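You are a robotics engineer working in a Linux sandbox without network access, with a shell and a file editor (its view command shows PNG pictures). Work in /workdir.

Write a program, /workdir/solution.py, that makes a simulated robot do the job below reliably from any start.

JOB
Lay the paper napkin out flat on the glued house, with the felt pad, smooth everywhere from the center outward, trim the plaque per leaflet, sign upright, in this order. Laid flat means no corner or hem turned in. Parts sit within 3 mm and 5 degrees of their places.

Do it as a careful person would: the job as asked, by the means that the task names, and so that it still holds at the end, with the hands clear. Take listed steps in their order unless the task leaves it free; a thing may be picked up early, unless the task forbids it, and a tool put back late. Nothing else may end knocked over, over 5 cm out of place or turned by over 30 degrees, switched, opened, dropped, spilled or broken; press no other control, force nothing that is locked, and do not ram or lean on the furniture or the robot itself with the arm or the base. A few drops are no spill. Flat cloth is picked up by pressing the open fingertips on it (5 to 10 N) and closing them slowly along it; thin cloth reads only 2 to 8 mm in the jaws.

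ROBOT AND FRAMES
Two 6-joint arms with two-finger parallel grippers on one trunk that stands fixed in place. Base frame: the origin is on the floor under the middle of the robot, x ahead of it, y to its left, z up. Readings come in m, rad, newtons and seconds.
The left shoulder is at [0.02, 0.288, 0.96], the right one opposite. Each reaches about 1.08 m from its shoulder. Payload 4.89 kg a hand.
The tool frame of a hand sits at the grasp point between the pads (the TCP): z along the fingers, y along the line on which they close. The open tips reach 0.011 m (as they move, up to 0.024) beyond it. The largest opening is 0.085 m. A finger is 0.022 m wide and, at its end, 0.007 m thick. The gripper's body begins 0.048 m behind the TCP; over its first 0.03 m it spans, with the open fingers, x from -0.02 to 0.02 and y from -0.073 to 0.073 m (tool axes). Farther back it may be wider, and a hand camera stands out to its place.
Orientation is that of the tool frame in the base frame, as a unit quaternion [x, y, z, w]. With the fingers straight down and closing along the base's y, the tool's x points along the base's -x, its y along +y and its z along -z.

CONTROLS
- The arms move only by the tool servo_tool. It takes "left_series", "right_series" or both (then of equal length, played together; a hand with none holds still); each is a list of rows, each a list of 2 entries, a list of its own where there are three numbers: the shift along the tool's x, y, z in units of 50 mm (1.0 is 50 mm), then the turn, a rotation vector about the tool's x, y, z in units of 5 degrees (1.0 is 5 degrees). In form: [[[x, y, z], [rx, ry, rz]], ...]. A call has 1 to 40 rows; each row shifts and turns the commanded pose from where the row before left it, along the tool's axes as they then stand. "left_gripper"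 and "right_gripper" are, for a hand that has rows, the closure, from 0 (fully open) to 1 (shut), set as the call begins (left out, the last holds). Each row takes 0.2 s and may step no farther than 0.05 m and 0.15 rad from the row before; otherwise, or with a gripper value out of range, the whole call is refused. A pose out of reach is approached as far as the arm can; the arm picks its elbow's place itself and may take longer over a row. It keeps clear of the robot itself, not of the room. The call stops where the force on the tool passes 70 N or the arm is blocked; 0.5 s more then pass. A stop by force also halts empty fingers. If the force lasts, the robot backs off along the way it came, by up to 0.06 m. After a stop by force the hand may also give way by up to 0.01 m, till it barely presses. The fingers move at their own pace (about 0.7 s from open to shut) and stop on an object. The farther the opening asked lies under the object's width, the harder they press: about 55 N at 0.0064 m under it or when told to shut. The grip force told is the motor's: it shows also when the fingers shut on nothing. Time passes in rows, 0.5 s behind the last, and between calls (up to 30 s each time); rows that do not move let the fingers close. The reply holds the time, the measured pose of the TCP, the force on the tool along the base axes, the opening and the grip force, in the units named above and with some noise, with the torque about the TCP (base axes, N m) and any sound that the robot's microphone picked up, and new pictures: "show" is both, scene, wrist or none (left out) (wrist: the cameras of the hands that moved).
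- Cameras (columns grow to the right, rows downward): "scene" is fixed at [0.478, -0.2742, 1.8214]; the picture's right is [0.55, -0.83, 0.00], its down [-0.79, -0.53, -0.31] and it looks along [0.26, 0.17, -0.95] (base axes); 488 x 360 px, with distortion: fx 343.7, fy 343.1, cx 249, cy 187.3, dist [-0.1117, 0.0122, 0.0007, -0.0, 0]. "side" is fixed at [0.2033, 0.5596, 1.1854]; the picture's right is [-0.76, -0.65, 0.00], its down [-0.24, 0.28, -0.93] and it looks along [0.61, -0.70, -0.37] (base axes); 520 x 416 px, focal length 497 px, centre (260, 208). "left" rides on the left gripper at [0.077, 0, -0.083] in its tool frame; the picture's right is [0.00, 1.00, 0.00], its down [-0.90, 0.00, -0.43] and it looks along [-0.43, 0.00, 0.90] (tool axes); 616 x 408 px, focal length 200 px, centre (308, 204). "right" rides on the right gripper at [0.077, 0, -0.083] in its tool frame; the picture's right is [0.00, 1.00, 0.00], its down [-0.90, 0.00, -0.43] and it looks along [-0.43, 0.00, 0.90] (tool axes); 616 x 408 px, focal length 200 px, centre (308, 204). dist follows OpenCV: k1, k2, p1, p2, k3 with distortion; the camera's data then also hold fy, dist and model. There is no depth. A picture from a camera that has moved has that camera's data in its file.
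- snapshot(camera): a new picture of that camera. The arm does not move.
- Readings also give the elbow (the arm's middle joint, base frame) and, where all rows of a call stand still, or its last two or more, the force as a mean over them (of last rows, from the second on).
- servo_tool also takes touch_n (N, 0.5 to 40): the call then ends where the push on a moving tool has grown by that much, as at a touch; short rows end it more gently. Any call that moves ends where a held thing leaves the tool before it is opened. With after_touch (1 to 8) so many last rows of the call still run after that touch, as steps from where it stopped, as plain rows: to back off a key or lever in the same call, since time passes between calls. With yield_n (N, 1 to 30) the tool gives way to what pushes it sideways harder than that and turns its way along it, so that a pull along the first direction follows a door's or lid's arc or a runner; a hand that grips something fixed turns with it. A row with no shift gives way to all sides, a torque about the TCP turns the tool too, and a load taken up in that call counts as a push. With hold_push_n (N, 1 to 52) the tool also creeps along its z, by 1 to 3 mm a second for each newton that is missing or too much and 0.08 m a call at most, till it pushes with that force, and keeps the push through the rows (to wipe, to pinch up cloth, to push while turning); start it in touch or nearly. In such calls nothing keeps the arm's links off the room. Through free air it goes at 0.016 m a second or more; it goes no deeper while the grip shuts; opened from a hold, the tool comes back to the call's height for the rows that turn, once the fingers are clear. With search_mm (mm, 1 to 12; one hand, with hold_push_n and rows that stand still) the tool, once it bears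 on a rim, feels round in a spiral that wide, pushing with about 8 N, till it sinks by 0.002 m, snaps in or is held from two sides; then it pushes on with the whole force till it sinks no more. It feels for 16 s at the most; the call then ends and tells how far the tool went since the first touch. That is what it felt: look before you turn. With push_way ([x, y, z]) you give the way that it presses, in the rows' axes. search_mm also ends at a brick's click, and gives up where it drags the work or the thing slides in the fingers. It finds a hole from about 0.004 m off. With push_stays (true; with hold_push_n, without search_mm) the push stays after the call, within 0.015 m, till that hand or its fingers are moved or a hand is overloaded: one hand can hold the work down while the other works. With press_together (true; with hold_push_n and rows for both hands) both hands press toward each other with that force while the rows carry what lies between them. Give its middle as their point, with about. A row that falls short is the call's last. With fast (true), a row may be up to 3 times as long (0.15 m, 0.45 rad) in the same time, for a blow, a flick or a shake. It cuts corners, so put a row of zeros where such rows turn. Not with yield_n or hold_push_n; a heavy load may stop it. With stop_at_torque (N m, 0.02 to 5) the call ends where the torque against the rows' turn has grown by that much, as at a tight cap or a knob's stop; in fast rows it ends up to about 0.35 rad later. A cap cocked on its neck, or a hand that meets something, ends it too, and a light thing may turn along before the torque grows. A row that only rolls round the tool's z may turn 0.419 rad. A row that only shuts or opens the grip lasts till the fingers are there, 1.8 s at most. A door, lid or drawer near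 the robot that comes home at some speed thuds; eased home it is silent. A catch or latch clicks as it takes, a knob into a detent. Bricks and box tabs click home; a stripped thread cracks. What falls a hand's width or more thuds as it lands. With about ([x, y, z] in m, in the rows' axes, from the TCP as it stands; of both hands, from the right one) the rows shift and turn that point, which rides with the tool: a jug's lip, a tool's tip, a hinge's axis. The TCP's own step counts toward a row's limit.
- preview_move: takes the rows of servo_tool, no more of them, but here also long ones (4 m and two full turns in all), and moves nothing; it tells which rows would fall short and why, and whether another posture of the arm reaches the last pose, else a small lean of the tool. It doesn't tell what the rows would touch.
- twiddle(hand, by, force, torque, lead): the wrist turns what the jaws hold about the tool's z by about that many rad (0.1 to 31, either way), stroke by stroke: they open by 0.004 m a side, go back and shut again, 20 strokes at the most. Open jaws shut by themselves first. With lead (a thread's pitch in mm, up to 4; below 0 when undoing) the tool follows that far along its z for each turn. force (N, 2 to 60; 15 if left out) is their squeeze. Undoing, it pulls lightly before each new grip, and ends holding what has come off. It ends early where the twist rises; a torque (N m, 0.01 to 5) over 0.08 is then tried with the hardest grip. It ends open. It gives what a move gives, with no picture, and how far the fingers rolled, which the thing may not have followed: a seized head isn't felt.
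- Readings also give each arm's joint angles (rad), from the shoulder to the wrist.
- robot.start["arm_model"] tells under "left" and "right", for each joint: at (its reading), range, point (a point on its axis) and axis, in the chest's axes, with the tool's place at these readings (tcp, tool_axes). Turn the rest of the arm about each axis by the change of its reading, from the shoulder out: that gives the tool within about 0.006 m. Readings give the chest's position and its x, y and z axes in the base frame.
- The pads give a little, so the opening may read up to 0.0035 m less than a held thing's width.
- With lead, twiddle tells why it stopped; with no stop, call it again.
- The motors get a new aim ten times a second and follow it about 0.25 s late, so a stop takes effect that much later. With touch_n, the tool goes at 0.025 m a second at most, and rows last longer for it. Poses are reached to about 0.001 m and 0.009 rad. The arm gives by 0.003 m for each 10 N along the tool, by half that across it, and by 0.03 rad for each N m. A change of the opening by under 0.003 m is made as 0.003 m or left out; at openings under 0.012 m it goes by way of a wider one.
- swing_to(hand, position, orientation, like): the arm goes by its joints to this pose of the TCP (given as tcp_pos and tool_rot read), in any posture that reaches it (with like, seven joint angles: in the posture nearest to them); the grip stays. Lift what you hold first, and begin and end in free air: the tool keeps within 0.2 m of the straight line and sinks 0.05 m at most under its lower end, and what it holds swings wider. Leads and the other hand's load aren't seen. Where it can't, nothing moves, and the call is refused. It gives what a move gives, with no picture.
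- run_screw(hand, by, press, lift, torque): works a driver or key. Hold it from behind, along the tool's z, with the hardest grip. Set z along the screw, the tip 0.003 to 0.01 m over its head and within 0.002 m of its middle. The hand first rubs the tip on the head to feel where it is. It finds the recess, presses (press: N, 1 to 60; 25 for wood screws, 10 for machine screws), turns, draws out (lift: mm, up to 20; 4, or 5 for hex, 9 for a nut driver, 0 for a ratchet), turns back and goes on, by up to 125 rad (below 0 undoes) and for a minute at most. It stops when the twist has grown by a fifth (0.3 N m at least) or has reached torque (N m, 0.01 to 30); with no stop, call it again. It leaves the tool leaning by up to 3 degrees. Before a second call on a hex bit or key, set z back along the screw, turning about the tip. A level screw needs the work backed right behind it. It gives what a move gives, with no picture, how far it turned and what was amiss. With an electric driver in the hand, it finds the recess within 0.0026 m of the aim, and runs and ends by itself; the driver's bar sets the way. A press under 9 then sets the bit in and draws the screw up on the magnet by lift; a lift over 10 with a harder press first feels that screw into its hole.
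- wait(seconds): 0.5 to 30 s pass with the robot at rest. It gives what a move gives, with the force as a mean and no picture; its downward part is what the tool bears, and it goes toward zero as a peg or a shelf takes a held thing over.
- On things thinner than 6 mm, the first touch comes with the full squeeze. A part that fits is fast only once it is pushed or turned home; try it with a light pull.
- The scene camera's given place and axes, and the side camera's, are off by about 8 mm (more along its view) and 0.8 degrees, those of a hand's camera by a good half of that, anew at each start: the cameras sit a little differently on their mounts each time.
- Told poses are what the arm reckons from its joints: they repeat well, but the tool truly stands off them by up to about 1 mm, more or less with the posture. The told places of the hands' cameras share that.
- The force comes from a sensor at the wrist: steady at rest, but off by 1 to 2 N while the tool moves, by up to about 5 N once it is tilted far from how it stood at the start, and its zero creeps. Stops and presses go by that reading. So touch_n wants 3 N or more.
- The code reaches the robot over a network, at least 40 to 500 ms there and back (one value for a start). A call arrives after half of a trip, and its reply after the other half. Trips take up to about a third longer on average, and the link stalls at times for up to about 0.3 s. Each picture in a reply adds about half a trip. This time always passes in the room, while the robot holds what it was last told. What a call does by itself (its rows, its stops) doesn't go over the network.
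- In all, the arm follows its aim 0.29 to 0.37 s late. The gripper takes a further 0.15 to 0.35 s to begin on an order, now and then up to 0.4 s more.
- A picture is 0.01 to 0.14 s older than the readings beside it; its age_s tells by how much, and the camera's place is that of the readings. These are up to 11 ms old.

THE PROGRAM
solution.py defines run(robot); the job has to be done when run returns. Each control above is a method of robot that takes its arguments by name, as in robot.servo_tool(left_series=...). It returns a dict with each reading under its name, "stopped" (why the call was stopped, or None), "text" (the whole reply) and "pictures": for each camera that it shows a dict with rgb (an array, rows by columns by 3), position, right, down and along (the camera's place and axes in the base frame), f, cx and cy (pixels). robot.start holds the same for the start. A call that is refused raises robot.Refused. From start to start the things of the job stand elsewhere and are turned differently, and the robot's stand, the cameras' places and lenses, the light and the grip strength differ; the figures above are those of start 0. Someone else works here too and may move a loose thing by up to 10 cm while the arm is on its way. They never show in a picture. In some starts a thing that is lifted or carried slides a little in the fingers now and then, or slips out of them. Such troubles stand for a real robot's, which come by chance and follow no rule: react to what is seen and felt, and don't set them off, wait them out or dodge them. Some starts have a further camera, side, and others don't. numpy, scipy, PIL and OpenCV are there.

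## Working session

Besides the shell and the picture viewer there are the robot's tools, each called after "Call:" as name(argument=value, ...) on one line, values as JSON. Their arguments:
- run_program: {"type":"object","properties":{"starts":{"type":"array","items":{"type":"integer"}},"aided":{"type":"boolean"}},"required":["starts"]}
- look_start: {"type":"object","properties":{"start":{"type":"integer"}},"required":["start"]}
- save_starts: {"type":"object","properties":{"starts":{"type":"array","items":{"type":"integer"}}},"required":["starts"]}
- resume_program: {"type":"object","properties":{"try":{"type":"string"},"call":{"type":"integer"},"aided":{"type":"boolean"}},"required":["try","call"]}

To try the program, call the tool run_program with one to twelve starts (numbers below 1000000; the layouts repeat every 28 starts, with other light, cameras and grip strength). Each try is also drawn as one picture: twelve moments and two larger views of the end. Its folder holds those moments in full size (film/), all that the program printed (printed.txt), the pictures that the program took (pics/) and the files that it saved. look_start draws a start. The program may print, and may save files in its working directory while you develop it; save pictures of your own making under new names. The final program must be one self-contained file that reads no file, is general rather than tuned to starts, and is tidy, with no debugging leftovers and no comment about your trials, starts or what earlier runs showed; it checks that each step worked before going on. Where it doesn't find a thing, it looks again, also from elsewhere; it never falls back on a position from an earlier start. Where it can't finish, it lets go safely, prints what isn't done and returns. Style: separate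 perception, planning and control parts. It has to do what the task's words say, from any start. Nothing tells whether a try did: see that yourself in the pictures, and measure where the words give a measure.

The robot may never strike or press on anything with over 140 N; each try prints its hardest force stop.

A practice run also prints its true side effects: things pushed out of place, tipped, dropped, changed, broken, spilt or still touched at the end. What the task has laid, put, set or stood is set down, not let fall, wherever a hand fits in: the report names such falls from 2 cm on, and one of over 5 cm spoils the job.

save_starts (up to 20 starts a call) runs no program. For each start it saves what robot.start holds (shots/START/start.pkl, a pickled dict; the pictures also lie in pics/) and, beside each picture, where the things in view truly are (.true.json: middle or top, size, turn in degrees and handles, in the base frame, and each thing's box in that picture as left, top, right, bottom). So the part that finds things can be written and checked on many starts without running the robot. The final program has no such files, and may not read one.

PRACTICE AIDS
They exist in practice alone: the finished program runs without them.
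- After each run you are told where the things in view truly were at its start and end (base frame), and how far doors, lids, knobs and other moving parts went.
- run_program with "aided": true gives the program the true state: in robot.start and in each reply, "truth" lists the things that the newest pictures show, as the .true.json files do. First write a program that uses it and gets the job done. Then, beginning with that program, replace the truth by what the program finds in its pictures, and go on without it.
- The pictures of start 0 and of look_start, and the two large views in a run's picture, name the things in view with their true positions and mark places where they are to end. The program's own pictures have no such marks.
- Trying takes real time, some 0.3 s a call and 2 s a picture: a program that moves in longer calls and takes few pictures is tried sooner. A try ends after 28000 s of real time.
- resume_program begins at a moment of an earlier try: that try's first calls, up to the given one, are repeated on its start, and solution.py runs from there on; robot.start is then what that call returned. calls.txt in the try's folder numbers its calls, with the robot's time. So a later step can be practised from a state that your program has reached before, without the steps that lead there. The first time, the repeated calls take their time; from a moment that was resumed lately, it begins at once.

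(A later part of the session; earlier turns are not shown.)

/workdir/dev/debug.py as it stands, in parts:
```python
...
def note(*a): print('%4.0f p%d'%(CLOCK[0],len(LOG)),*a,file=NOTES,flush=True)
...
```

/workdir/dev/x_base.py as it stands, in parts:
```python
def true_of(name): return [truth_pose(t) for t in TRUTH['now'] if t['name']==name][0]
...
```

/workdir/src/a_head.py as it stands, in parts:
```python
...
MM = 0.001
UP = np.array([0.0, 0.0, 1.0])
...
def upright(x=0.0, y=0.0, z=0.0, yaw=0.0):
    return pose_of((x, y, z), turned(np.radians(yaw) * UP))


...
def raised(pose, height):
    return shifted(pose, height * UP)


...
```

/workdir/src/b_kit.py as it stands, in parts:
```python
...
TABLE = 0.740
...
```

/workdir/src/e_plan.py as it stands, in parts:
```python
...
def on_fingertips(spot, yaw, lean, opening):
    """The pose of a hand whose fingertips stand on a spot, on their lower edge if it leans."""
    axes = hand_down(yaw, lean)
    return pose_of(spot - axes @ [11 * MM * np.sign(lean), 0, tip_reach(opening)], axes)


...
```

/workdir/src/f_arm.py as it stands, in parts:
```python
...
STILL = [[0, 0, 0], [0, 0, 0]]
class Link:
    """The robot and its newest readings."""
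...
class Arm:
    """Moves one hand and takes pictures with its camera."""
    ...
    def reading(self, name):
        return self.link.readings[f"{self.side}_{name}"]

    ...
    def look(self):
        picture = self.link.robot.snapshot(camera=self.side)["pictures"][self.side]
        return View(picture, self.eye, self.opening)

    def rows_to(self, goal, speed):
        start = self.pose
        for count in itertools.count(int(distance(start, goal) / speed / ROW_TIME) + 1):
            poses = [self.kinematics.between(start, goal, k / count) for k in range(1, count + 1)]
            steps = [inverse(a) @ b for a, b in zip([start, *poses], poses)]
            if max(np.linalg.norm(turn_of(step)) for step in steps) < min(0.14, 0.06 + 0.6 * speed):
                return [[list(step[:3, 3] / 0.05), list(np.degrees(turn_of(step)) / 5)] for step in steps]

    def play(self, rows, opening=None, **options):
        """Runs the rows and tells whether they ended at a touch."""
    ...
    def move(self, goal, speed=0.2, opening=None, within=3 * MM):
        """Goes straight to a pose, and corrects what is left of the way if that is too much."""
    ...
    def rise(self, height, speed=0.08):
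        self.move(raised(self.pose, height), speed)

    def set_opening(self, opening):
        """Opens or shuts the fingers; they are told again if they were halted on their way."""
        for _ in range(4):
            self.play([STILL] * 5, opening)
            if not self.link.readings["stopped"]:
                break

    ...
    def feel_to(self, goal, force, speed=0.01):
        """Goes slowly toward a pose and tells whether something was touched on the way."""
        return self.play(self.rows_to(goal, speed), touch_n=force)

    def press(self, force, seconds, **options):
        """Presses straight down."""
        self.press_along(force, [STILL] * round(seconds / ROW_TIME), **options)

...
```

View /workdir/v/a.png

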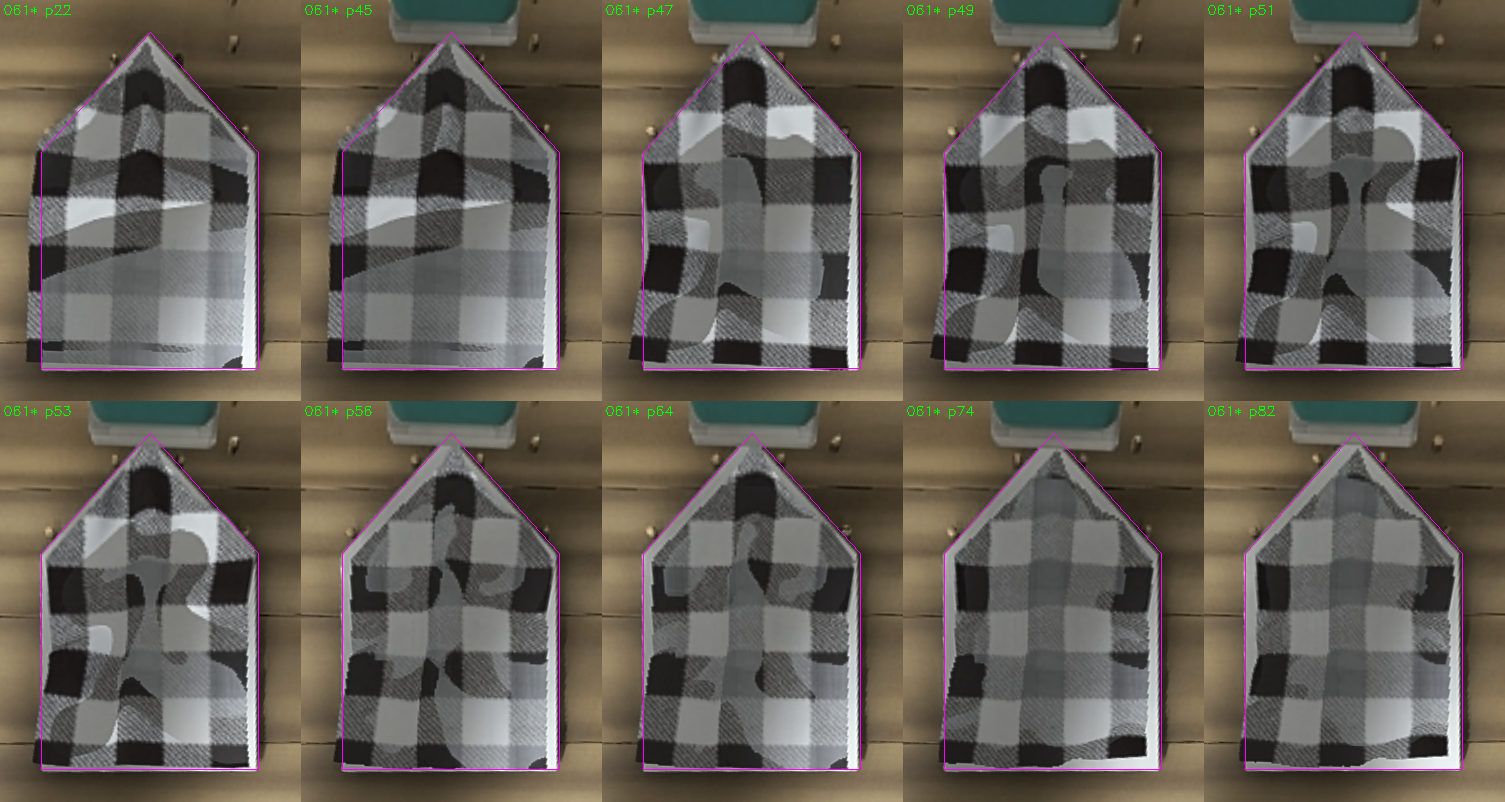

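View /workdir/runs/061_start15/film.png

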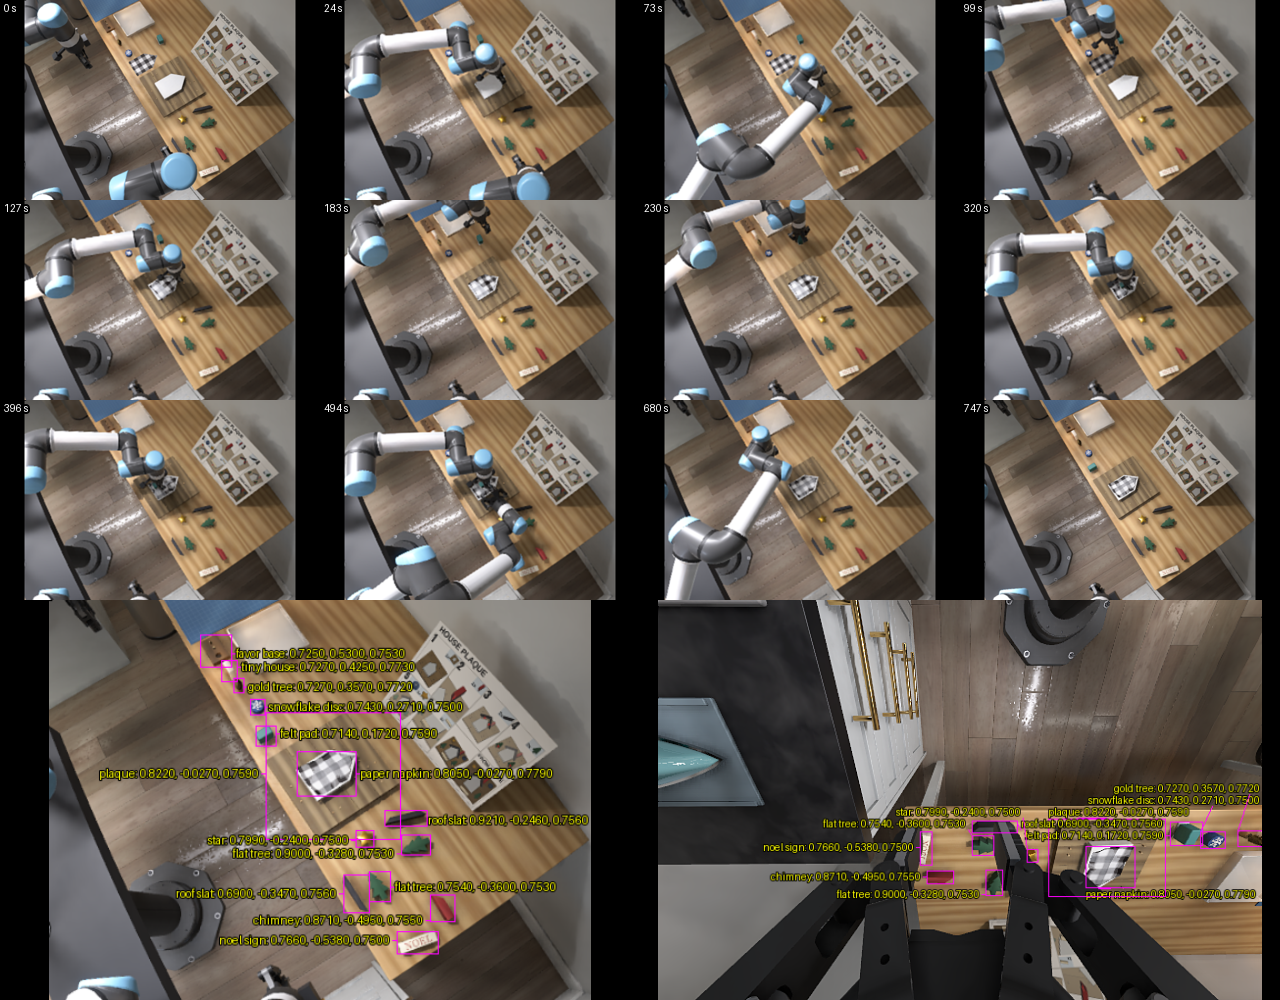

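```bash
cd /workdir; ls runs | tail -22 | tr '\n' ' '; for r in runs/049* runs/050*; do echo; echo $r; grep -E 'nap d|grip|gentle' $r/notes.txt | sed -E 's/\([^)]*\)//; s/\[[^]]*yaw[^]]*\]//; s/\] rot[0-9.]+ F\[[^]]*\]/]/' | cut -c1-150 | head -32; done
```

```text
052_start5 052_start6 052_start8 053_start3 054_start13 054_start3 054_start5 055_start12 055_start13 055_start3 055_start5 056_start13 056_start3 057_start3 057_start5 057_start8 058_start3 058_start5 059_start3 059_start5 060_start8 061_start15 
runs/049_start5
  92 p20 lifted 0.0018 nap d[-203.6  -30.1] rot1 L[-37 -11  -5  -1] z[42 61 60 56] top86 open0.85
  95 p21 over 0.0018 nap d[-1.  -9.3] rot2 L[-46 -12  -3  -5] z[45 57 51 50] top86 open0.82
  98 p22 low 0.0018 nap d[ 7.9 -6.3] rot-9 L[-29  -3  -6   2] z[ 0  9 -2  0] top21 open0.97
 108 p23 follow left 0.55   nap d[ 3.5 -3.5] rot-3 L[-11  -2   0   0] z[ 0 14  0  0] top16 open1.0
 122 p26 gentle 26.90 0.0367 0.0
 126 p26 gentle 26.75 0.0357 1.7
 126 p26 grip 0.0357 1.7
 145 p29 gentle 26.90 0.028 2.9
 145 p29 grip 0.028 2.9
 301 p32 patted nap d[ 5.4 25.8] rot-74 L[ -9 -19 -24 -29] z[1 5 6 3] top26 open0.81
 320 p34 hold [0.6 0.2 0.1]  nap d[ 5.4 25.8] rot-74 L[ -9 -19 -24 -29] z[1 5 5 3] top24 open0.82
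 329 p35 stroke [-44.   -3.5] [ 0.5 -0.7 -7.8]  19.9 [0.  2.1 5.8] nap d[ 5.  27.6] rot-78 L[-15 -23 -44 -34] z[ 5 20  4 14] top24 open0.67
 337 p36 stroke [-44. -27.] [ 0.6  0.  -7.7]  20.0 [0.  2.4 6.5] nap d[ 4.5 24.3] rot-82 L[-11 -16 -48 -36] z[ 7  6  6 14] top25 open0.67
 346 p37 stroke [-44.  20.] [-0.2 -0.6 -7.5]  20.1 [0.8 2.5 6.2] nap d[ 4.6 28.4] rot-79 L[-21 -18 -54 -28] z[ 5 11  7 15] top26 open0.59
 356 p38 stroke [-44.  -50.5] [ 0.8 -0.1 -7.9]  19.4 [1.2 1.8 6.4] nap d[ 3.7 27.8] rot-79 L[-20 -17 -54 -29] z[ 9  5  7 14] top27 open0.61

runs/050_start3
 109 p20 lifted 0.0015 nap d[-213.8  -34.2] rot6 L[-40  -5  -2  -6] z[49 55 53 51] top85 open0.84
 113 p21 over 0.0015 nap d[-6.6 -9. ] rot8 L[-39  -6  -4  -7] z[49 56 52 51] top85 open0.86
 119 p22 low 0.0015 nap d[-6.4 -7.5] rot8 L[-29   0  -5   1] z[-3  3  0 -2] top21 open1.0
 132 p23 follow left 0.63   nap d[-2.2 -4.8] rot4 L[-15  -3  -1   1] z[ 5 20  0  0] top20 open1.0
 146 p26 gentle 26.90 0.0279 3.1
 146 p26 grip 0.0279 3.1
 167 p29 follow left 0.53   nap d[-2.7 -2.3] rot5 L[-18  -6  -3  -1] z[14 27 10  6] top27 open1.0
 182 p31 follow left 0.57   nap d[-2.6 -1.3] rot3 L[-19  -9  -7  -3] z[11 28 15 12] top28 open0.98
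 197 p33 follow left 0.58   nap d[-2.6 -1. ] rot2 L[-19 -10  -7  -3] z[11 28 16 12] top28 open0.97
 384 p35 follow left 0.66   nap d[ 0.2 -3.3] rot-0 L[-15 -11  -6   0] z[4 4 1 2] top4 open1.0
 402 p37 hold [-0.3 -0.2  0.8]  nap d[ 0.2 -3.3] rot-0 L[-15 -11  -6   0] z[4 2 0 2] top4 open1.0
 414 p38 stroke [-44.   -3.5] [-0.3 -0.3 -0.8]  2.0 [1.6 0.  5.8] nap d[ 0.4 -3. ] rot-0 L[-15 -11  -6  -1] z[5 2 0 3] top6 open1.0
 425 p39 stroke [-44. -27.] [-0.3 -0.2 -1. ]  2.9 [1.5 0.3 5.6] nap d[ 0.4 -3. ] rot-0 L[-15 -11  -6   0] z[6 3 0 3] top6 open1.0
 436 p40 stroke [-44.  20.] [ 0.  -1.  -0.9]  2.7 [1.4 0.1 5.8] nap d[ 0.4 -3. ] rot-0 L[-15 -11  -6   0] z[6 3 0 3] top6 open1.0
 448 p41 stroke [-44.  -50.5] [ 0.9  0.2 -1. ]  2.9 [1.2 0.4 5.8] nap d[ 0.6 -3. ] rot-0 L[-15 -11  -7  -1] z[3 3 0 5] top5 open1.0
 460 p42 stroke [-44. -74.] [ 0.2  0.8 -0.9]  2.6 [1.2 0.3 6. ] nap d[ 0.6 -3. ] rot-0 L[-15 -11  -7  -3] z[5 3 0 6] top6 open1.0
 472 p43 stroke [-29.3  36.3] [-0.1 -0.9 -1. ]  3.0 [1.2 0.3 7.9] nap d[ 0.8 -3. ] rot0 L[-15 -10  -9  -4] z[6 4 0 5] top9 open1.0
 483 p44 stroke [-14.7 -74. ] [ 1.7  0.5 -1.1]  2.8 [ 1.3 -0.1  5.4] nap d[ 0.9 -3.3] rot0 L[-15 -10 -10  -3] z[4 3 0 5] top5 open0.99
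 496 p45 stroke [-14.7  52.7] [-1.  -0.3 -0.8]  2.8 [1.6 0.  5.7] nap d[ 1.1 -3. ] rot0 L[-15 -10 -10  -4] z[5 3 0 5] top7 open0.99
 509 p46 stroke [-8. 69.] [ 0.7  0.4 -1.2]  2.7 [1.6 0.2 6.6] nap d[ 1.1 -3. ] rot0 L[-15 -10 -10  -4] z[5 4 0 5] top6 open0.99
 533 p48 follow left 0.69   nap d[ 1.  -3.3] rot-0 L[-16 -11 -10  -4] z[5 4 2 5] top6 open0.99
 554 p51 gentle 26.90 0.0279 2.2
 554 p51 grip 0.0279 2.2
 573 p54 hold [0.2 0.5 0.3]  nap d[ 0.9 -3. ] rot-0 L[-16 -11  -9  -3] z[5 4 2 1] top6 open0.99
 586 p55 stroke [44.  -3.5] [ 0.1  1.3 -0.7]  2.2 [2.3 0.8 5.8] nap d[ 0.9 -2.3] rot0 L[-16  -8  -7  -3] z[5 4 2 1] top6 open0.99
 597 p56 stroke [ 44. -27.] [ 0.2  1.  -0.7]  2.4 [2.3 0.8 6.1] nap d[ 0.9 -2.3] rot0 L[-15  -8  -8  -3] z[4 3 3 1] top5 open0.99
 610 p57 stroke [44. 20.] [ 0.8  1.2 -0.8]  2.4 [2.6 0.7 5.9] nap d[ 1.1 -2.5] rot0 L[-15  -9  -8  -3] z[5 3 4 1] top5 open0.99
 622 p58 stroke [ 44.  -50.5] [ 0.8  1.1 -0.6]  1.8 [2.2 0.7 6.1] nap d[ 1.1 -2.5] rot0 L[-15  -9  -8  -3] z[4 4 4 1] top5 open0.99
 634 p59 stroke [ 44. -74.] [-0.7  0.4 -0.8]  2.2 [2.1 0.8 6.1] nap d[ 0.8 -2.5] rot0 L[-16  -9  -8  -3] z[5 5 4 1] top5 open0.99
 645 p60 stroke [29.3 36.3] [ 0.4  0.3 -0.7]  2.6 [2.6 0.2 5.9] nap d[ 0.7 -2.3] rot0 L[-16  -8  -8  -3] z[5 7 3 1] top7 open0.98
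 657 p61 stroke [ 14.7 -74. ] [ 2.1  0.1 -0.7]  2.0 [1.4 0.6 6.3] nap d[ 0.4 -2.3] rot0 L[-15  -8  -8  -3] z[6 6 4 1] top7 open0.99
 670 p62 stroke [14.7 52.7] [-0.4  0.7 -0.7]  2.2 [2.2 0.6 5.9] nap d[ 0.2 -2.3] rot0 L[-15  -8  -9  -3] z[5 7 7 1] top8 open0.97

runs/050_start5
  87 p20 lifted 0.0018 nap d[-202.8  -32.3] rot-8 L[-52 -22 -12  -3] z[45 38 49 49] top85 open0.71
  90 p21 over 0.0018 nap d[ 7.3 -9.1] rot-10 L[-52 -22 -12  -2] z[45 38 45 50] top85 open0.71
  93 p22 low 0.0018 nap d[ 7.9 -4.7] rot-6 L[-22 -12  -6   1] z[ 1 12 -2  0] top22 open0.95
 108 p23 follow left 0.63   nap d[ 1.6 -2.4] rot1 L[-17  -8  -2   1] z[16 18  0  0] top19 open1.0
 124 p26 gentle 26.90 0.028 2.5
 124 p26 grip 0.028 2.5
 140 p29 follow left 0.55   nap d[0.6 2.3] rot2 L[-24 -11  -2  -2] z[34 33  7  4] top34 open1.0
 152 p31 follow left 0.55   nap d[0.8 2.3] rot2 L[-23 -12  -2  -2] z[34 32  6  4] top34 open1.0
 163 p33 follow left 0.55   nap d[1.5 2.1] rot1 L[-23 -11  -2  -2] z[35 30  6  5] top35 open1.0
 324 p35 follow left 0.60   nap d[ 1.4 -2.5] rot1 L[-15  -4  -2   1] z[5 2 0 8] top8 open1.0
 336 p37 follow left 0.61   nap d[ 1.4 -2.5] rot1 L[-15  -4  -2   1] z[5 2 0 8] top8 open1.0
 347 p39 follow left 0.60   nap d[ 1.4 -2.5] rot1 L[-15  -4  -2   1] z[5 2 0 8] top8 open1.0
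 359 p41 follow left 0.60   nap d[ 1.4 -2.5] rot1 L[-15  -4  -2   1] z[5 2 0 8] top8 open1.0
 373 p43 hold [0.4 0.3 0.7]  nap d[ 1.4 -2.7] rot1 L[-16  -3  -2   1] z[5 1 0 8] top8 open1.0
 384 p44 stroke [-44.   -3.5] [-0.3 -0.7  0.1]  3.3 [-0.9  1.7  5.2] nap d[ 1.3 -2.2] rot1 L[-15  -3  -2   1] z[5 1 1 9] top9 open1.0
 393 p45 stroke [-44. -27.] [ 1.3 -0.9 -0. ]  2.6 [-0.6  1.8  6.7] nap d[ 1.1 -2.5] rot1 L[-14  -3  -3   0] z[ 4  1  1 10] top10 open1.0
 402 p46 stroke [-44.  20.] [0.6 0.1 0.1]  2.6 [-0.5  2.   4.6] nap d[ 1.4 -2. ] rot1 L[-14  -3  -3   0] z[4 1 2 9] top9 open1.0
 412 p47 stroke [-44.  -50.5] [ 1.1  0.  -0.2]  2.4 [-0.7  1.9  6.2] nap d[ 1.3 -2.5] rot2 L[-14  -4  -5  -3] z[1 1 2 9] top9 open1.0
 422 p48 stroke [-44. -74.] [ 1.4 -0.2 -0.1]  3.1 [-0.9  1.7  6.6] nap d[ 1.8 -2.9] rot3 L[-14  -4  -8  -5] z[ 2  1  2 10] top10 open1.0
 433 p49 stroke [-29.3  36.3] [-0.5 -1.   0.1]  2.7 [1.5 1.7 6.4] nap d[ 1.9 -2.9] rot2 L[-14  -3  -7  -4] z[2 1 2 7] top7 open1.0
 443 p50 stroke [-14.7 -74. ] [ 1.2 -0.  -0.2]  2.5 [-0.6  2.1  4.8] nap d[ 1.6 -2.9] rot2 L[-13  -3  -7  -4] z[0 1 2 7] top7 open1.0
 453 p51 stroke [-14.7  52.7] [-1.2 -0.3 -0.2]  2.5 [-0.5  1.8  7. ] nap d[ 1.5 -3.2] rot2 L[-13  -5 -12  -4] z[0 1 1 7] top7 open1.0
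 464 p52 stroke [-8. 69.] [-0.2 -0.3 -0.2]  3.3 [0.6 1.6 5.9] nap d[ 1.2 -2.7] rot2 L[-13  -5 -12  -4] z[0 1 1 7] top7 open1.0
 487 p54 follow left 0.69   nap d[ 1.1 -3. ] rot2 L[-13  -6 -13  -4] z[0 3 1 7] top7 open1.0
 505 p57 gentle 26.90 0.028 2.0
 505 p57 grip 0.028 2.0
 522 p60 hold [0.8 0.1 1. ]  nap d[ 0.8 -2.7] rot2 L[-13  -6 -11  -3] z[0 3 1 0] top5 open1.0
 531 p61 stroke [44.  -3.5] [ 0.1  0.7 -0.7]  1.5 [ 0.4 -1.4  5.7] nap d[ 1.1 -2.7] rot1 L[-13  -5 -11  -2] z[0 3 0 0] top5 open0.99
 540 p62 stroke [ 44. -27.] [-0.1  0.4 -0.8]  2.0 [ 1.8 -2.2  5.3] nap d[ 1.  -2.7] rot2 L[-14  -6 -11  -3] z[0 5 2 0] top5 open0.99
 550 p63 stroke [44. 20.] [-0.8  0.2 -0.7]  1.8 [ 0.  -1.6  6.8] nap d[ 0.7 -2.5] rot1 L[-13  -6 -12  -2] z[0 5 6 0] top6 open0.99
 559 p64 stroke [ 44.  -50.5] [ 0.1  1.1 -0.7]  2.0 [-0.2 -1.7  5.7] nap d[ 0.9 -2.5] rot1 L[-13  -6 -11  -2] z[0 5 2 0] top5 open0.99
 570 p65 stroke [ 44. -74.] [ 1.7  1.3 -0.8]  2.3 [-0.2 -1.9  5.3] nap d[ 1.  -2.7] rot2 L[-14  -6 -11  -3] z[0 4 2 0] top4 open0.99

runs/050_start9
  98 p20 lifted 0.0016 nap d[ 127.  -216.9] rot97 L[-35  -9 -14  -7] z[53 52 46 43] top85 open0.77
 102 p21 over 0.0016 nap d[ -1.  -10.9] rot5 L[-35  -9 -17 -13] z[50 63 41 33] top84 open0.74
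 107 p22 low 0.0016 nap d[-16.4 -16.1] rot20 L[-40   1  -9 -15] z[ 3  3  0 -4] top26 open0.87
 119 p23 follow left 0.69   nap d[-12.7 -15.3] rot15 L[-34   0  -5  -8] z[ 6  2  0 -3] top21 open0.93
 133 p26 gentle 26.90 0.0281 3.2
 133 p26 grip 0.0281 3.2
 153 p29 follow left 0.68   nap d[-15.   42.1] rot22 L[-37 -57  -7 -21] z[17 12  7  6] top17 open0.7
 174 p31 follow left 0.72   nap d[ 42.2 -65.3] rot12 L[-46 -69 -16 -47] z[16 -3  8  4] top16 open0.49
 192 p33 follow left 0.71   nap d[ 45.9 -66.7] rot3 L[-46 -70 -16 -46] z[15 -7  6  4] top15 open0.47
 356 p35 follow left 0.78   nap d[ 71.7 -62. ] rot21 L[-49 -70 -42 -53] z[-8 -4  3  1] top3 open0.39
 372 p37 follow left 0.77   nap d[ 71.7 -62. ] rot21 L[-49 -70 -42 -53] z[-8 -4  3  1] top3 open0.39
 389 p39 follow left 0.77   nap d[ 71.7 -62. ] rot21 L[-49 -70 -42 -53] z[-8 -4  3  1] top3 open0.39
 405 p41 follow left 0.77   nap d[ 71.7 -62. ] rot21 L[-49 -70 -42 -53] z[-8 -4  3  1] top3 open0.39
 421 p43 hold [ 0.   0.3 -0.9]  nap d[ 71.4 -62.3] rot21 L[-48 -70 -42 -52] z[-8 -4  3  1] top3 open0.38
 432 p44 stroke [-14.7 -74. ] [ 0.6 -1.8 -1.4]  21.0 [-0.5 -0.8  6. ] nap d[ 71.4 -62.3] rot21 L[-48 -70 -42 -52] z[-8 -4  3  1] top3 open0.38
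 444 p45 stroke [ 14.7 -74. ] [-0.  -2.2 -1.6]  21.0 [-0.6 -1.   5.4] nap d[ 71.7 -62. ] rot21 L[-49 -70 -42 -53] z[-8 -4  3  1] top3 open0.38
 456 p46 stroke [ 44. -74.] [-0.3 -1.3 -1.5]  20.5 [-0.4 -1.4  6. ] nap d[ 80.2 -76.7] rot37 L[-45 -70 -49 -55] z[-13  -4  -1  13] top16 open0.31
 467 p47 stroke [-44. -74.] [-1.4 -1.  -1.6]  21.0 [-0.5 -0.9  5.9] nap d[ 77.5 -74.8] rot33 L[-46 -70 -40 -54] z[-10  -4   0   0] top2 open0.38
 479 p48 stroke [ 44.  -50.5] [ 1.8 -1.4 -1.6]  20.6 [-0.8 -1.   6.2] nap d[ 77.5 -74.8] rot33 L[-46 -70 -40 -54] z[-10  -4   0   0] top2 open0.38
 489 p49 stroke [-44.  -50.5] [-0.4 -1.4 -1.5]  20.8 [-0.5 -1.   5.6] nap d[ 77.5 -74.8] rot33 L[-46 -70 -40 -54] z[-10  -4   0   0] top2 open0.38
 500 p50 stroke [ 44. -27.] [ 1.2 -1.4 -1.5]  22.0 [-0.7 -1.2  5.9] nap d[ 77.5 -74.8] rot33 L[-46 -70 -40 -54] z[-10  -4   0   0] top2 open0.38
 510 p51 stroke [-44. -27.] [-1.  -0.6 -1.6]  21.2 [-0.7 -1.2  5.7] nap d[ 77.5 -74.8] rot33 L[-46 -70 -40 -54] z[-10  -4   0   0] top2 open0.38
 520 p52 stroke [ 44. -20.] [ 1.2 -0.4 -1.4]  21.4 [-0.3 -1.1  5.4] nap d[ 77.5 -74.8] rot33 L[-46 -70 -40 -54] z[-10  -4   0   0] top2 open0.38
 531 p53 stroke [-44. -20.] [-1.9 -0.3 -1.5]  20.8 [-0.3 -1.   5.3] nap d[ 77.5 -74.8] rot33 L[-46 -70 -40 -54] z[-10  -4   0   0] top2 open0.38
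 556 p55 follow left 0.80   nap d[ 77.5 -74.8] rot33 L[-46 -70 -40 -54] z[-10  -4   0   0] top2 open0.38
 574 p58 gentle 26.90 0.0281 2.5
 574 p58 grip 0.0281 2.5
 595 p61 hold [ 0.2 -0.3  0. ]  nap d[ 77.5 -74.8] rot33 L[-46 -70 -40 -54] z[-10  -4   0   0] top2 open0.38
 607 p62 stroke [ 0. 69.] [-0.5 -0.4 -3.5]  18.5 [ 0.5 -1.9  6.7] nap d[ 77.5 -74.8] rot33 L[-46 -70 -40 -54] z[-10  -4   0   0] top2 open0.38
 619 p63 stroke [14.7 52.7] [-0.4  2.  -3.8]  19.7 [ 0.2 -1.9  6.9] nap d[ 77.5 -74.8] rot33 L[-46 -70 -40 -54] z[-10  -4   0   0] top2 open0.38
 629 p64 stroke [-14.7  52.7] [ 0.6  0.8 -3.9]  19.7 [ 0.6 -1.7  6.8] nap d[ 77.5 -74.8] rot33 L[-46 -70 -40 -54] z[-10  -4   0   0] top2 open0.38
 640 p65 stroke [-29.3  36.3] [-0.9  1.3 -3.9]  20.0 [ 0.9 -1.7  6.5] nap d[ 77.5 -74.8] rot33 L[-46 -70 -40 -54] z[-10  -4   0   0] top2 open0.38
```

```bash
cd /workdir; cat notes.txt | head -5; ls exp tools; cat dev/x_rub.py dev/x_dab.py | cut -c1-260
```

```text
exp:
base.py
e1.py
e10.py
e11.py
e12.py
e13.py
e14.py
e15.py
e16.py
e17.py
e18.py
e19.py
e2.py
e20.py
e21.py
e22.py
e23.py
e24.py
e25.py
e26.py
e27.py
e28.py
e29.py
e3.py
e30.py
e31.py
e32.py
e33.py
e4.py
e5.py
e6.py
e7.py
e8.py
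e9.py

tools:
cal0.py
cam.py
crops.py
mont.py
truth.py
up.py
BASE=dict(lean=16,tips=10,N=4,speed=0.022,dabs=1,still=1.4,hold=6)
VAR={3:dict(),5:dict(),13:dict(dabs=0,speed=0.04,still=0.8),12:dict(dabs=0,speed=0.04,still=0.8)}
def short(): return napkin_truth()[4:]
def rub(arm,holder,plan,tool,N,speed,still,hold,**k):
    at=lambda spot: plan.pad_at(arm.side,spot)@tool
    aside=raised(at(plan.CENTRE+0.08*plan.toward(arm.side)),HOVER); arm.move(raised(aside,.03),.15); arm.move(aside,.1)
    H=plan.holding(holder.side)
    holder.move(raised(H,.15),opening=SPREAD); holder.move(raised(H,7*MM),0.08,within=1*MM); holder.feel_to(raised(H,-.01),4); holder.press(hold,1.0,push_stays=True)
    note('hold',holder.look() and short())
    for end in plan.strokes(arm.side):
        down=at(plan.CENTRE); arm.move(raised(down,.015),.1); arm.move(raised(down,.003),.05); arm.press(N,still)
        arm.press_along(N,arm.rows_to(shifted(arm.pose,(at(end)-down)[:3,3]),speed)); s=tilts(arm,at(end)); arm.rise(.015)
        note(end/MM,s,holder.look() and short())
    arm.move(aside,.1); holder.rise(.06,.05); note('off',holder.look() and short()); holder.move(PARKED[holder.side])
def rub_try(robot,**V):
    link=Link(robot); L,R=Arm(link,'left'),Arm(link,'right'); P=truth_pose(TRUTH['plaque']); T=true_of('felt pad')
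    R.move(PARKED['right']); lay_now(L,P); note('laid',L.look() and short())
    tool=take_pad(L,T,V['lean'],V['tips'],1)
    plan=Smoothing(Bench({s:P for s in HANDS},[],None,None))
    L.move(raised(plan.pad_at('left',plan.CENTRE)@tool,.05),.12)
    if V['dabs']:
        for spot in plan.dabs():
            goal=plan.pad_at('left',spot)@tool
            L.move(raised(goal,.015),.1); L.move(raised(goal,.003),.05); L.press(V['N'],V['still']); L.rise(.015)
        L.rise(.05); note('dabbed',L.look() and short())
    rub(L,R,plan,tool,**V)
    S=upright(0.72,0.21,TABLE); L.move(raised(S@tool,.08),.12); L.move(raised(S@tool,.006),.05); L.feel_to(raised(S@tool,-.006),4); L.set_opening(.048); L.rise(.1); L.look(); L.move(PARKED['left'])
    R.move(raised(S@tool,.15)); R.look(); tool=take_pad(R,true_of('felt pad'),V['lean'],V['tips'],1)
    rub(R,L,plan,tool,**V)
    R.move(raised(plan.pad_at('right',plan.CENTRE)@tool,.12),.12); note('END',R.look() and short())
def run(robot):
    k=which(robot); note(k,VAR[k]); rub_try(robot,**{**BASE,**VAR[k]})
VAR={3:dict(lean=16,tips=10,hard=1,N=4),5:dict(lean=0,tips=10,hard=1,N=4),13:dict(lean=16,tips=14,hard=0,N=2.5)}
def dab_try(robot,lean,tips,hard,N):
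    link=Link(robot); arm,cam=Arm(link,'left'),Arm(link,'right'); P=truth_pose(TRUTH['plaque']); T=true_of('felt pad')
    cam.move(pose_of((P[0,3]-.02,P[1,3]-0.22,1.0),hand_down(0))); cam.move(pose_of((P[0,3],P[1,3]-0.22,0.88),hand_down(-90,-80)))
    lay_now(arm,P); note('laid',cam.look() and napkin_truth())
    tool=take_pad(arm,T,lean,tips,hard)
    plan=Smoothing(Bench({s:P for s in HANDS},[],None,None))
    arm.move(raised(plan.pad_at('left',plan.CENTRE)@tool,.05),.12)
    for spot in plan.dabs():
        goal=plan.pad_at('left',spot)@tool
        arm.move(raised(goal,.015),.1); arm.move(raised(goal,.003),.05); arm.press(N,1.4); s=tilts(arm,goal); arm.rise(.015)
        note(spot/MM,s,cam.look() and napkin_truth()[4:-8])
        if nap_off()>.02: break
def run(robot):
    k=which(robot); note(k,VAR[k]); dab_try(robot,**VAR[k])
```

```bash
cd /workdir; cat dev/mkx.sh; grep -n "def which" -A6 dev/*.py | head -12
cat > dev/x_seat.py <<'E'
def run(robot):
    link=Link(robot); L=Arm(link,'left'); first=True
    for tips,seat,asked,gap in [(5.1,'p3',26.9,3),(5.1,'pos',26.9,3),(5.1,'p4',26.9,3),(5.1,'p3',26.7,3),(5.1,'p3',26.9,1),(5.1,'pos',26.9,1),(5.1,'p4',26.7,1),(5.1,'p3',26.5,3),(5.1,'pos',26.7,3),(5.1,'p3',26.9,3)]:
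        if not first: L.look()
        T=true_of('felt pad'); T[2,3]=TABLE; T=T if T[0,0]>0 else T@upright(yaw=180)
        G=T@on_fingertips(tips*MM*UP,0,0,28*MM)
        L.move(raised(G,.09 if first else .012),opening=48*MM); L.move(raised(G,.008),0.08); L.feel_to(G,6,0.025); first=False
        L.set_opening(asked*MM); st=lambda: 'z%.1f/%.0f'%((L.pose-G)[2,3]*1e3,L.squeeze)
        out=[st()]
        if seat=='pos': L.play(L.rows_to(raised(G,-2*MM),0.002)+[STILL]*3)
        else: L.press(int(seat[1]),1.6)
        out.append(st()+' F%.1f |'%L.reading('ft_force')[2]); D=L.pose
        for F in (4,4,4,5,5,6,6,7,8):
            if L.squeeze>12: break
            L.rise(.012); L.move(raised(D,gap*MM),.05,within=1*MM if gap<2 else 3*MM); L.press(F,1.4); out.append('%d:'%F+st())
        note((tips,seat,asked,gap),' '.join(out))
        L.set_opening(48*MM); L.rise(.012)
E
dev/mkx.sh dev/x_base.py dev/x_seat.py
```

```text
#!/bin/bash
cd /workdir && cat src/[a-f]_*.py dev/starts.py "$@" dev/debug.py > solution.py && cat >> solution.py <<'EOT'
_init=Eye.__init__
EOT
python3 -c "import solution" && echo built; date
dev/starts.py:2:def which(robot):
dev/starts.py-3-    v=np.r_[robot.start['left_tcp_pos'],robot.start['right_tcp_pos']]
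dev/starts.py-4-    return min(STARTS,key=lambda k:np.abs(v-STARTS[k]).sum())
built
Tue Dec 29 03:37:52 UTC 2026
```

Call:
run_program(starts=[5], aided=true)

```text
start 5: the program ran to its end; ended at 311 s after 213 calls; force stops 0; side effects: none; picture: runs/062_start5/film.png
truly, at the start (base frame, m): paper napkin middle [0.732, 0.222, 0.741], its own corners [[0.664, 0.276, 0.74], [0.664, 0.168, 0.74], [0.772, 0.168, 0.74], [0.773, 0.276, 0.741]], 100% lying open; glued house top [0.753, 0.012, 0.778], turned -92.0 degrees; felt pad middle [0.85, 0.346, 0.759], turned 143.0 degrees; plaque middle [0.765, 0.012, 0.759], turned -92.0 degrees; roof slat middle [0.633, -0.208, 0.756], turned -87.0 degrees; roof slat middle [0.778, -0.456, 0.756], turned -169.0 degrees; chimney middle [0.709, -0.346, 0.755], turned -44.0 degrees; flat tree middle [0.773, -0.193, 0.753], turned -178.0 degrees; flat tree middle [0.883, -0.365, 0.753], turned 95.0 degrees; star middle [0.885, -0.197, 0.75], turned -171.0 degrees; snowflake disc middle [0.726, 0.334, 0.75], turned 167.0 degrees; noel sign middle [0.692, -0.2, 0.75], turned -87.0 degrees; gold tree middle [0.677, 0.407, 0.772], turned 180.0 degrees; tiny house middle [0.677, 0.475, 0.773], turned -84.0 degrees
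truly, at the end (base frame, m): paper napkin middle [0.732, 0.222, 0.741], its own corners [[0.664, 0.276, 0.74], [0.664, 0.168, 0.74], [0.772, 0.168, 0.74], [0.773, 0.276, 0.741]], 100% lying open; glued house top [0.753, 0.012, 0.778], turned -92.0 degrees; felt pad middle [0.849, 0.346, 0.759], turned 143.0 degrees; plaque middle [0.765, 0.012, 0.759], turned -92.0 degrees; roof slat middle [0.633, -0.208, 0.756], turned -87.0 degrees; roof slat middle [0.778, -0.456, 0.756], turned -169.0 degrees; chimney middle [0.709, -0.346, 0.755], turned -44.0 degrees; flat tree middle [0.773, -0.193, 0.753], turned -178.0 degrees; flat tree middle [0.883, -0.365, 0.753], turned 95.0 degrees; star middle [0.885, -0.197, 0.75], turned -171.0 degrees; snowflake disc middle [0.726, 0.334, 0.75], turned 167.0 degrees; noel sign middle [0.692, -0.2, 0.75], turned -87.0 degrees; white tray middle [0.84, 0.525, 0.751], turned -90.0 degrees; gold tree middle [0.677, 0.407, 0.772], turned 180.0 degrees; tiny house middle [0.677, 0.475, 0.773], turned -84.0 degrees; favor base middle [0.675, 0.58, 0.753], turned -90.0 degrees
```

```bash
cd /workdir; d=$(ls -d runs/* | tail -1); echo $d; cut -c1-220 $d/notes.txt | head -40
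```

```text
runs/062_start5
  41 p0 (5.1, 'p3', 26.9, 3) z-0.1/2 z-0.5/2 F3.1 | 4:z-0.6/2 4:z-0.3/2 4:z-0.4/2 5:z-0.5/1 5:z-0.5/2 6:z-3.4/8 6:z-3.4/21
  54 p1 (5.1, 'pos', 26.9, 3) z0.0/2 z-0.6/33 F2.6 |
  63 p2 STOP stopped in row 5 (left hand): the held thing left the tool; the commanded pose is now the measured one
 107 p2 (5.1, 'p4', 26.9, 3) z-0.2/3 z-0.5/3 F3.9 | 4:z-0.3/4 4:z-0.4/4 4:z-0.4/4 5:z-0.3/4 5:z-0.3/4 6:z-0.4/4 6:z-0.3/4 7:z-0.4/4 8:z-0.5/4
 124 p3 (5.1, 'p3', 26.7, 3) z0.4/4 z0.3/3 F1.4 | 4:z0.2/33
 133 p4 STOP stopped in row 5 (left hand): the held thing left the tool; the commanded pose is now the measured one
 179 p4 (5.1, 'p3', 26.9, 1) z-0.1/3 z-0.3/3 F3.4 | 4:z-0.4/3 4:z-0.5/3 4:z-0.4/3 5:z-0.5/3 5:z-0.6/2 6:z-0.7/3 6:z-0.7/3 7:z-0.4/3 8:z-0.6/3
 234 p5 (5.1, 'pos', 26.9, 1) z0.1/3 z-0.4/3 F4.1 | 4:z-0.5/4 4:z-0.3/3 4:z-0.3/4 5:z-0.4/3 5:z-0.7/3 6:z-0.4/3 6:z-0.6/3 7:z-0.7/4 8:z-0.9/3
 247 p6 (5.1, 'p4', 26.7, 1) z0.2/3 z-0.1/33 F2.8 |
 258 p7 (5.1, 'p3', 26.5, 3) z-0.2/34 z-0.2/34 F4.0 |
 295 p8 (5.1, 'pos', 26.7, 3) z-0.4/3 z-0.5/3 F4.7 | 4:z-0.3/3 4:z-0.4/3 4:z-0.3/3 5:z-0.5/3 5:z-0.5/4 6:z-0.3/33
 308 p9 (5.1, 'p3', 26.9, 3) z0.0/3 z-0.6/25 F2.4 |
```

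```bash
cd /workdir; python3 - <<'E'
import re
s=open('dev/x_seat.py').read()
s=re.sub(r'in \[\(5\.1.*\]:',"in [(5.1,'p3',a,g) for g in (3,1) for a in (27.1,27.3,27.5,27.7,27.9)]:",s,1)
s=s.replace("(4,4,4,5,5,6,6,7,8)","(4,4,4,5,5,6,7)").replace("'z%.1f/%.0f'%((L.pose-G)[2,3]*1e3,L.squeeze)","'%.1f/%.1f/%.1f'%((L.pose-G)[2,3]*1e3,L.squeeze,L.opening*1e3)")
s=s.replace("L.rise(.012); L.move(raised(D","L.rise(.012)\n            if len(out)==2: L.look(); out.append('up%.0f'%(true_of('felt pad')[2,3]*1e3-740))\n            L.move(raised(D")
open('dev/x_seat.py','w').write(s)
E
dev/mkx.sh dev/x_base.py dev/x_seat.py
```

```text
built
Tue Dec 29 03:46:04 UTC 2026<stdin>:3: DeprecationWarning: 'count' is passed as positional argument
```

Call:
run_program(starts=[5], aided=true)

```text
start 5: the program ran to its end; ended at 441 s after 316 calls; force stops 0; side effects: none; picture: runs/063_start5/film.png
truly, at the start (base frame, m): paper napkin middle [0.732, 0.222, 0.741], its own corners [[0.664, 0.276, 0.74], [0.664, 0.168, 0.74], [0.772, 0.168, 0.74], [0.773, 0.276, 0.741]], 100% lying open; glued house top [0.753, 0.012, 0.778], turned -92.0 degrees; felt pad middle [0.85, 0.346, 0.759], turned 143.0 degrees; plaque middle [0.765, 0.012, 0.759], turned -92.0 degrees; roof slat middle [0.633, -0.208, 0.756], turned -87.0 degrees; roof slat middle [0.778, -0.456, 0.756], turned -169.0 degrees; chimney middle [0.709, -0.346, 0.755], turned -44.0 degrees; flat tree middle [0.773, -0.193, 0.753], turned -178.0 degrees; flat tree middle [0.883, -0.365, 0.753], turned 95.0 degrees; star middle [0.885, -0.197, 0.75], turned -171.0 degrees; snowflake disc middle [0.726, 0.334, 0.75], turned 167.0 degrees; noel sign middle [0.692, -0.2, 0.75], turned -87.0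 degrees; gold tree middle [0.677, 0.407, 0.772], turned 180.0 degrees; tiny house middle [0.677, 0.475, 0.773], turned -84.0 degrees
truly, at the end (base frame, m): paper napkin middle [0.732, 0.222, 0.741], its own corners [[0.664, 0.276, 0.74], [0.664, 0.168, 0.74], [0.772, 0.168, 0.74], [0.773, 0.276, 0.741]], 100% lying open; glued house top [0.753, 0.012, 0.778], turned -92.0 degrees; felt pad middle [0.851, 0.344, 0.759], turned 143.0 degrees; plaque middle [0.765, 0.012, 0.759], turned -92.0 degrees; roof slat middle [0.633, -0.208, 0.756], turned -87.0 degrees; roof slat middle [0.778, -0.456, 0.756], turned -169.0 degrees; chimney middle [0.709, -0.346, 0.755], turned -44.0 degrees; flat tree middle [0.773, -0.193, 0.753], turned -178.0 degrees; flat tree middle [0.883, -0.365, 0.753], turned 95.0 degrees; star middle [0.885, -0.197, 0.75], turned -171.0 degrees; snowflake disc middle [0.726, 0.334, 0.75], turned 167.0 degrees; noel sign middle [0.692, -0.2, 0.75], turned -87.0 degrees; white tray middle [0.84, 0.525, 0.751], turned -90.0 degrees; gold tree middle [0.677, 0.407, 0.772], turned 180.0 degrees; tiny house middle [0.677, 0.475, 0.773], turned -84.0 degrees; favor base middle [0.675, 0.58, 0.753], turned -90.0 degrees
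```

```bash
cd /workdir; d=$(ls -d runs/* | tail -1); echo $d; cut -c1-240 $d/notes.txt | head -40
```

```text
runs/063_start5
  41 p1 (5.1, 'p3', 27.1, 3) -0.1/1.7/28.0 -0.5/1.7/28.0 F3.1 | up10 4:-0.4/1.9/28.0 4:-0.4/1.8/28.0 4:-0.5/1.4/28.0 5:-0.7/1.9/28.0 5:-0.6/2.1/28.0 6:-0.7/1.8/28.0 7:-0.5/2.1/28.0
  84 p3 (5.1, 'p3', 27.3, 3) -0.3/2.7/28.0 -0.3/2.4/28.0 F2.5 | up11 4:-0.5/3.1/28.0 4:-0.4/3.1/28.0 4:-0.3/3.4/28.0 5:-0.5/2.4/28.0 5:-0.4/2.5/28.0 6:-0.5/2.8/28.0 7:-0.4/3.1/28.0
 126 p5 (5.1, 'p3', 27.5, 3) 0.0/0.3/28.0 -0.4/0.7/28.0 F3.4 | up10 4:-0.4/0.2/28.0 4:-0.4/0.6/28.0 4:-0.5/0.4/28.0 5:-0.6/0.4/28.0 5:-0.6/0.8/28.0 6:-0.8/0.7/28.0 7:-0.7/0.8/28.0
 171 p7 (5.1, 'p3', 27.7, 3) -0.4/0.4/28.0 -0.6/0.2/28.0 F2.6 | up0 4:-0.6/0.5/28.0 4:-0.6/1.2/28.0 4:-0.5/1.0/28.0 5:-0.3/0.7/28.0 5:-0.6/0.7/28.0 6:-0.6/0.4/28.0 7:-0.9/0.6/28.0
 214 p9 (5.1, 'p3', 27.9, 3) -0.1/0.1/28.0 -0.4/0.7/28.0 F3.4 | up0 4:-0.7/0.3/28.0 4:-0.8/0.4/28.0 4:-0.5/0.4/28.0 5:-0.5/0.0/28.0 5:-0.7/0.4/28.0 6:-0.6/0.5/28.0 7:-0.8/0.5/28.0
 260 p11 (5.1, 'p3', 27.1, 1) 0.3/2.3/28.0 -0.2/2.3/28.0 F3.2 | up11 4:-0.5/2.7/28.0 4:-0.3/2.3/28.0 4:-0.4/2.3/28.0 5:-0.6/2.5/28.0 5:-0.6/2.5/28.0 6:-0.7/2.7/28.0 7:-0.5/3.0/28.0
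 305 p13 (5.1, 'p3', 27.3, 1) 0.0/0.1/28.0 -0.4/0.4/28.0 F2.0 | up11 4:-0.5/0.9/28.0 4:-0.3/0.7/28.0 4:-0.7/0.3/28.0 5:-0.5/0.4/28.0 5:-0.5/0.6/28.0 6:-0.7/0.3/28.0 7:-0.7/1.0/28.0
 348 p15 (5.1, 'p3', 27.5, 1) 0.1/0.1/28.0 -0.5/0.3/28.0 F3.7 | up0 4:-0.6/0.2/28.0 4:-0.3/0.1/28.0 4:-0.5/1.0/28.0 5:-0.7/0.5/28.0 5:-0.7/0.3/28.0 6:-0.6/0.5/28.0 7:-1.0/1.1/28.3
 390 p17 (5.1, 'p3', 27.7, 1) 0.7/0.1/28.0 -0.7/0.1/28.0 F3.6 | up0 4:-0.7/0.1/28.0 4:-0.8/0.1/28.3 4:-0.6/0.0/28.0 5:-0.7/0.2/28.0 5:-0.5/0.4/28.0 6:-0.8/0.6/28.0 7:-0.7/0.4/28.0
 436 p19 (5.1, 'p3', 27.9, 1) -0.2/0.1/28.0 -0.6/0.7/28.0 F2.4 | up0 4:-0.7/0.5/28.0 4:-0.5/0.3/28.0 4:-0.7/0.4/28.0 5:-0.7/0.6/28.0 5:-0.5/0.4/28.0 6:-0.7/0.2/28.0 7:-0.8/1.1/28.3
```

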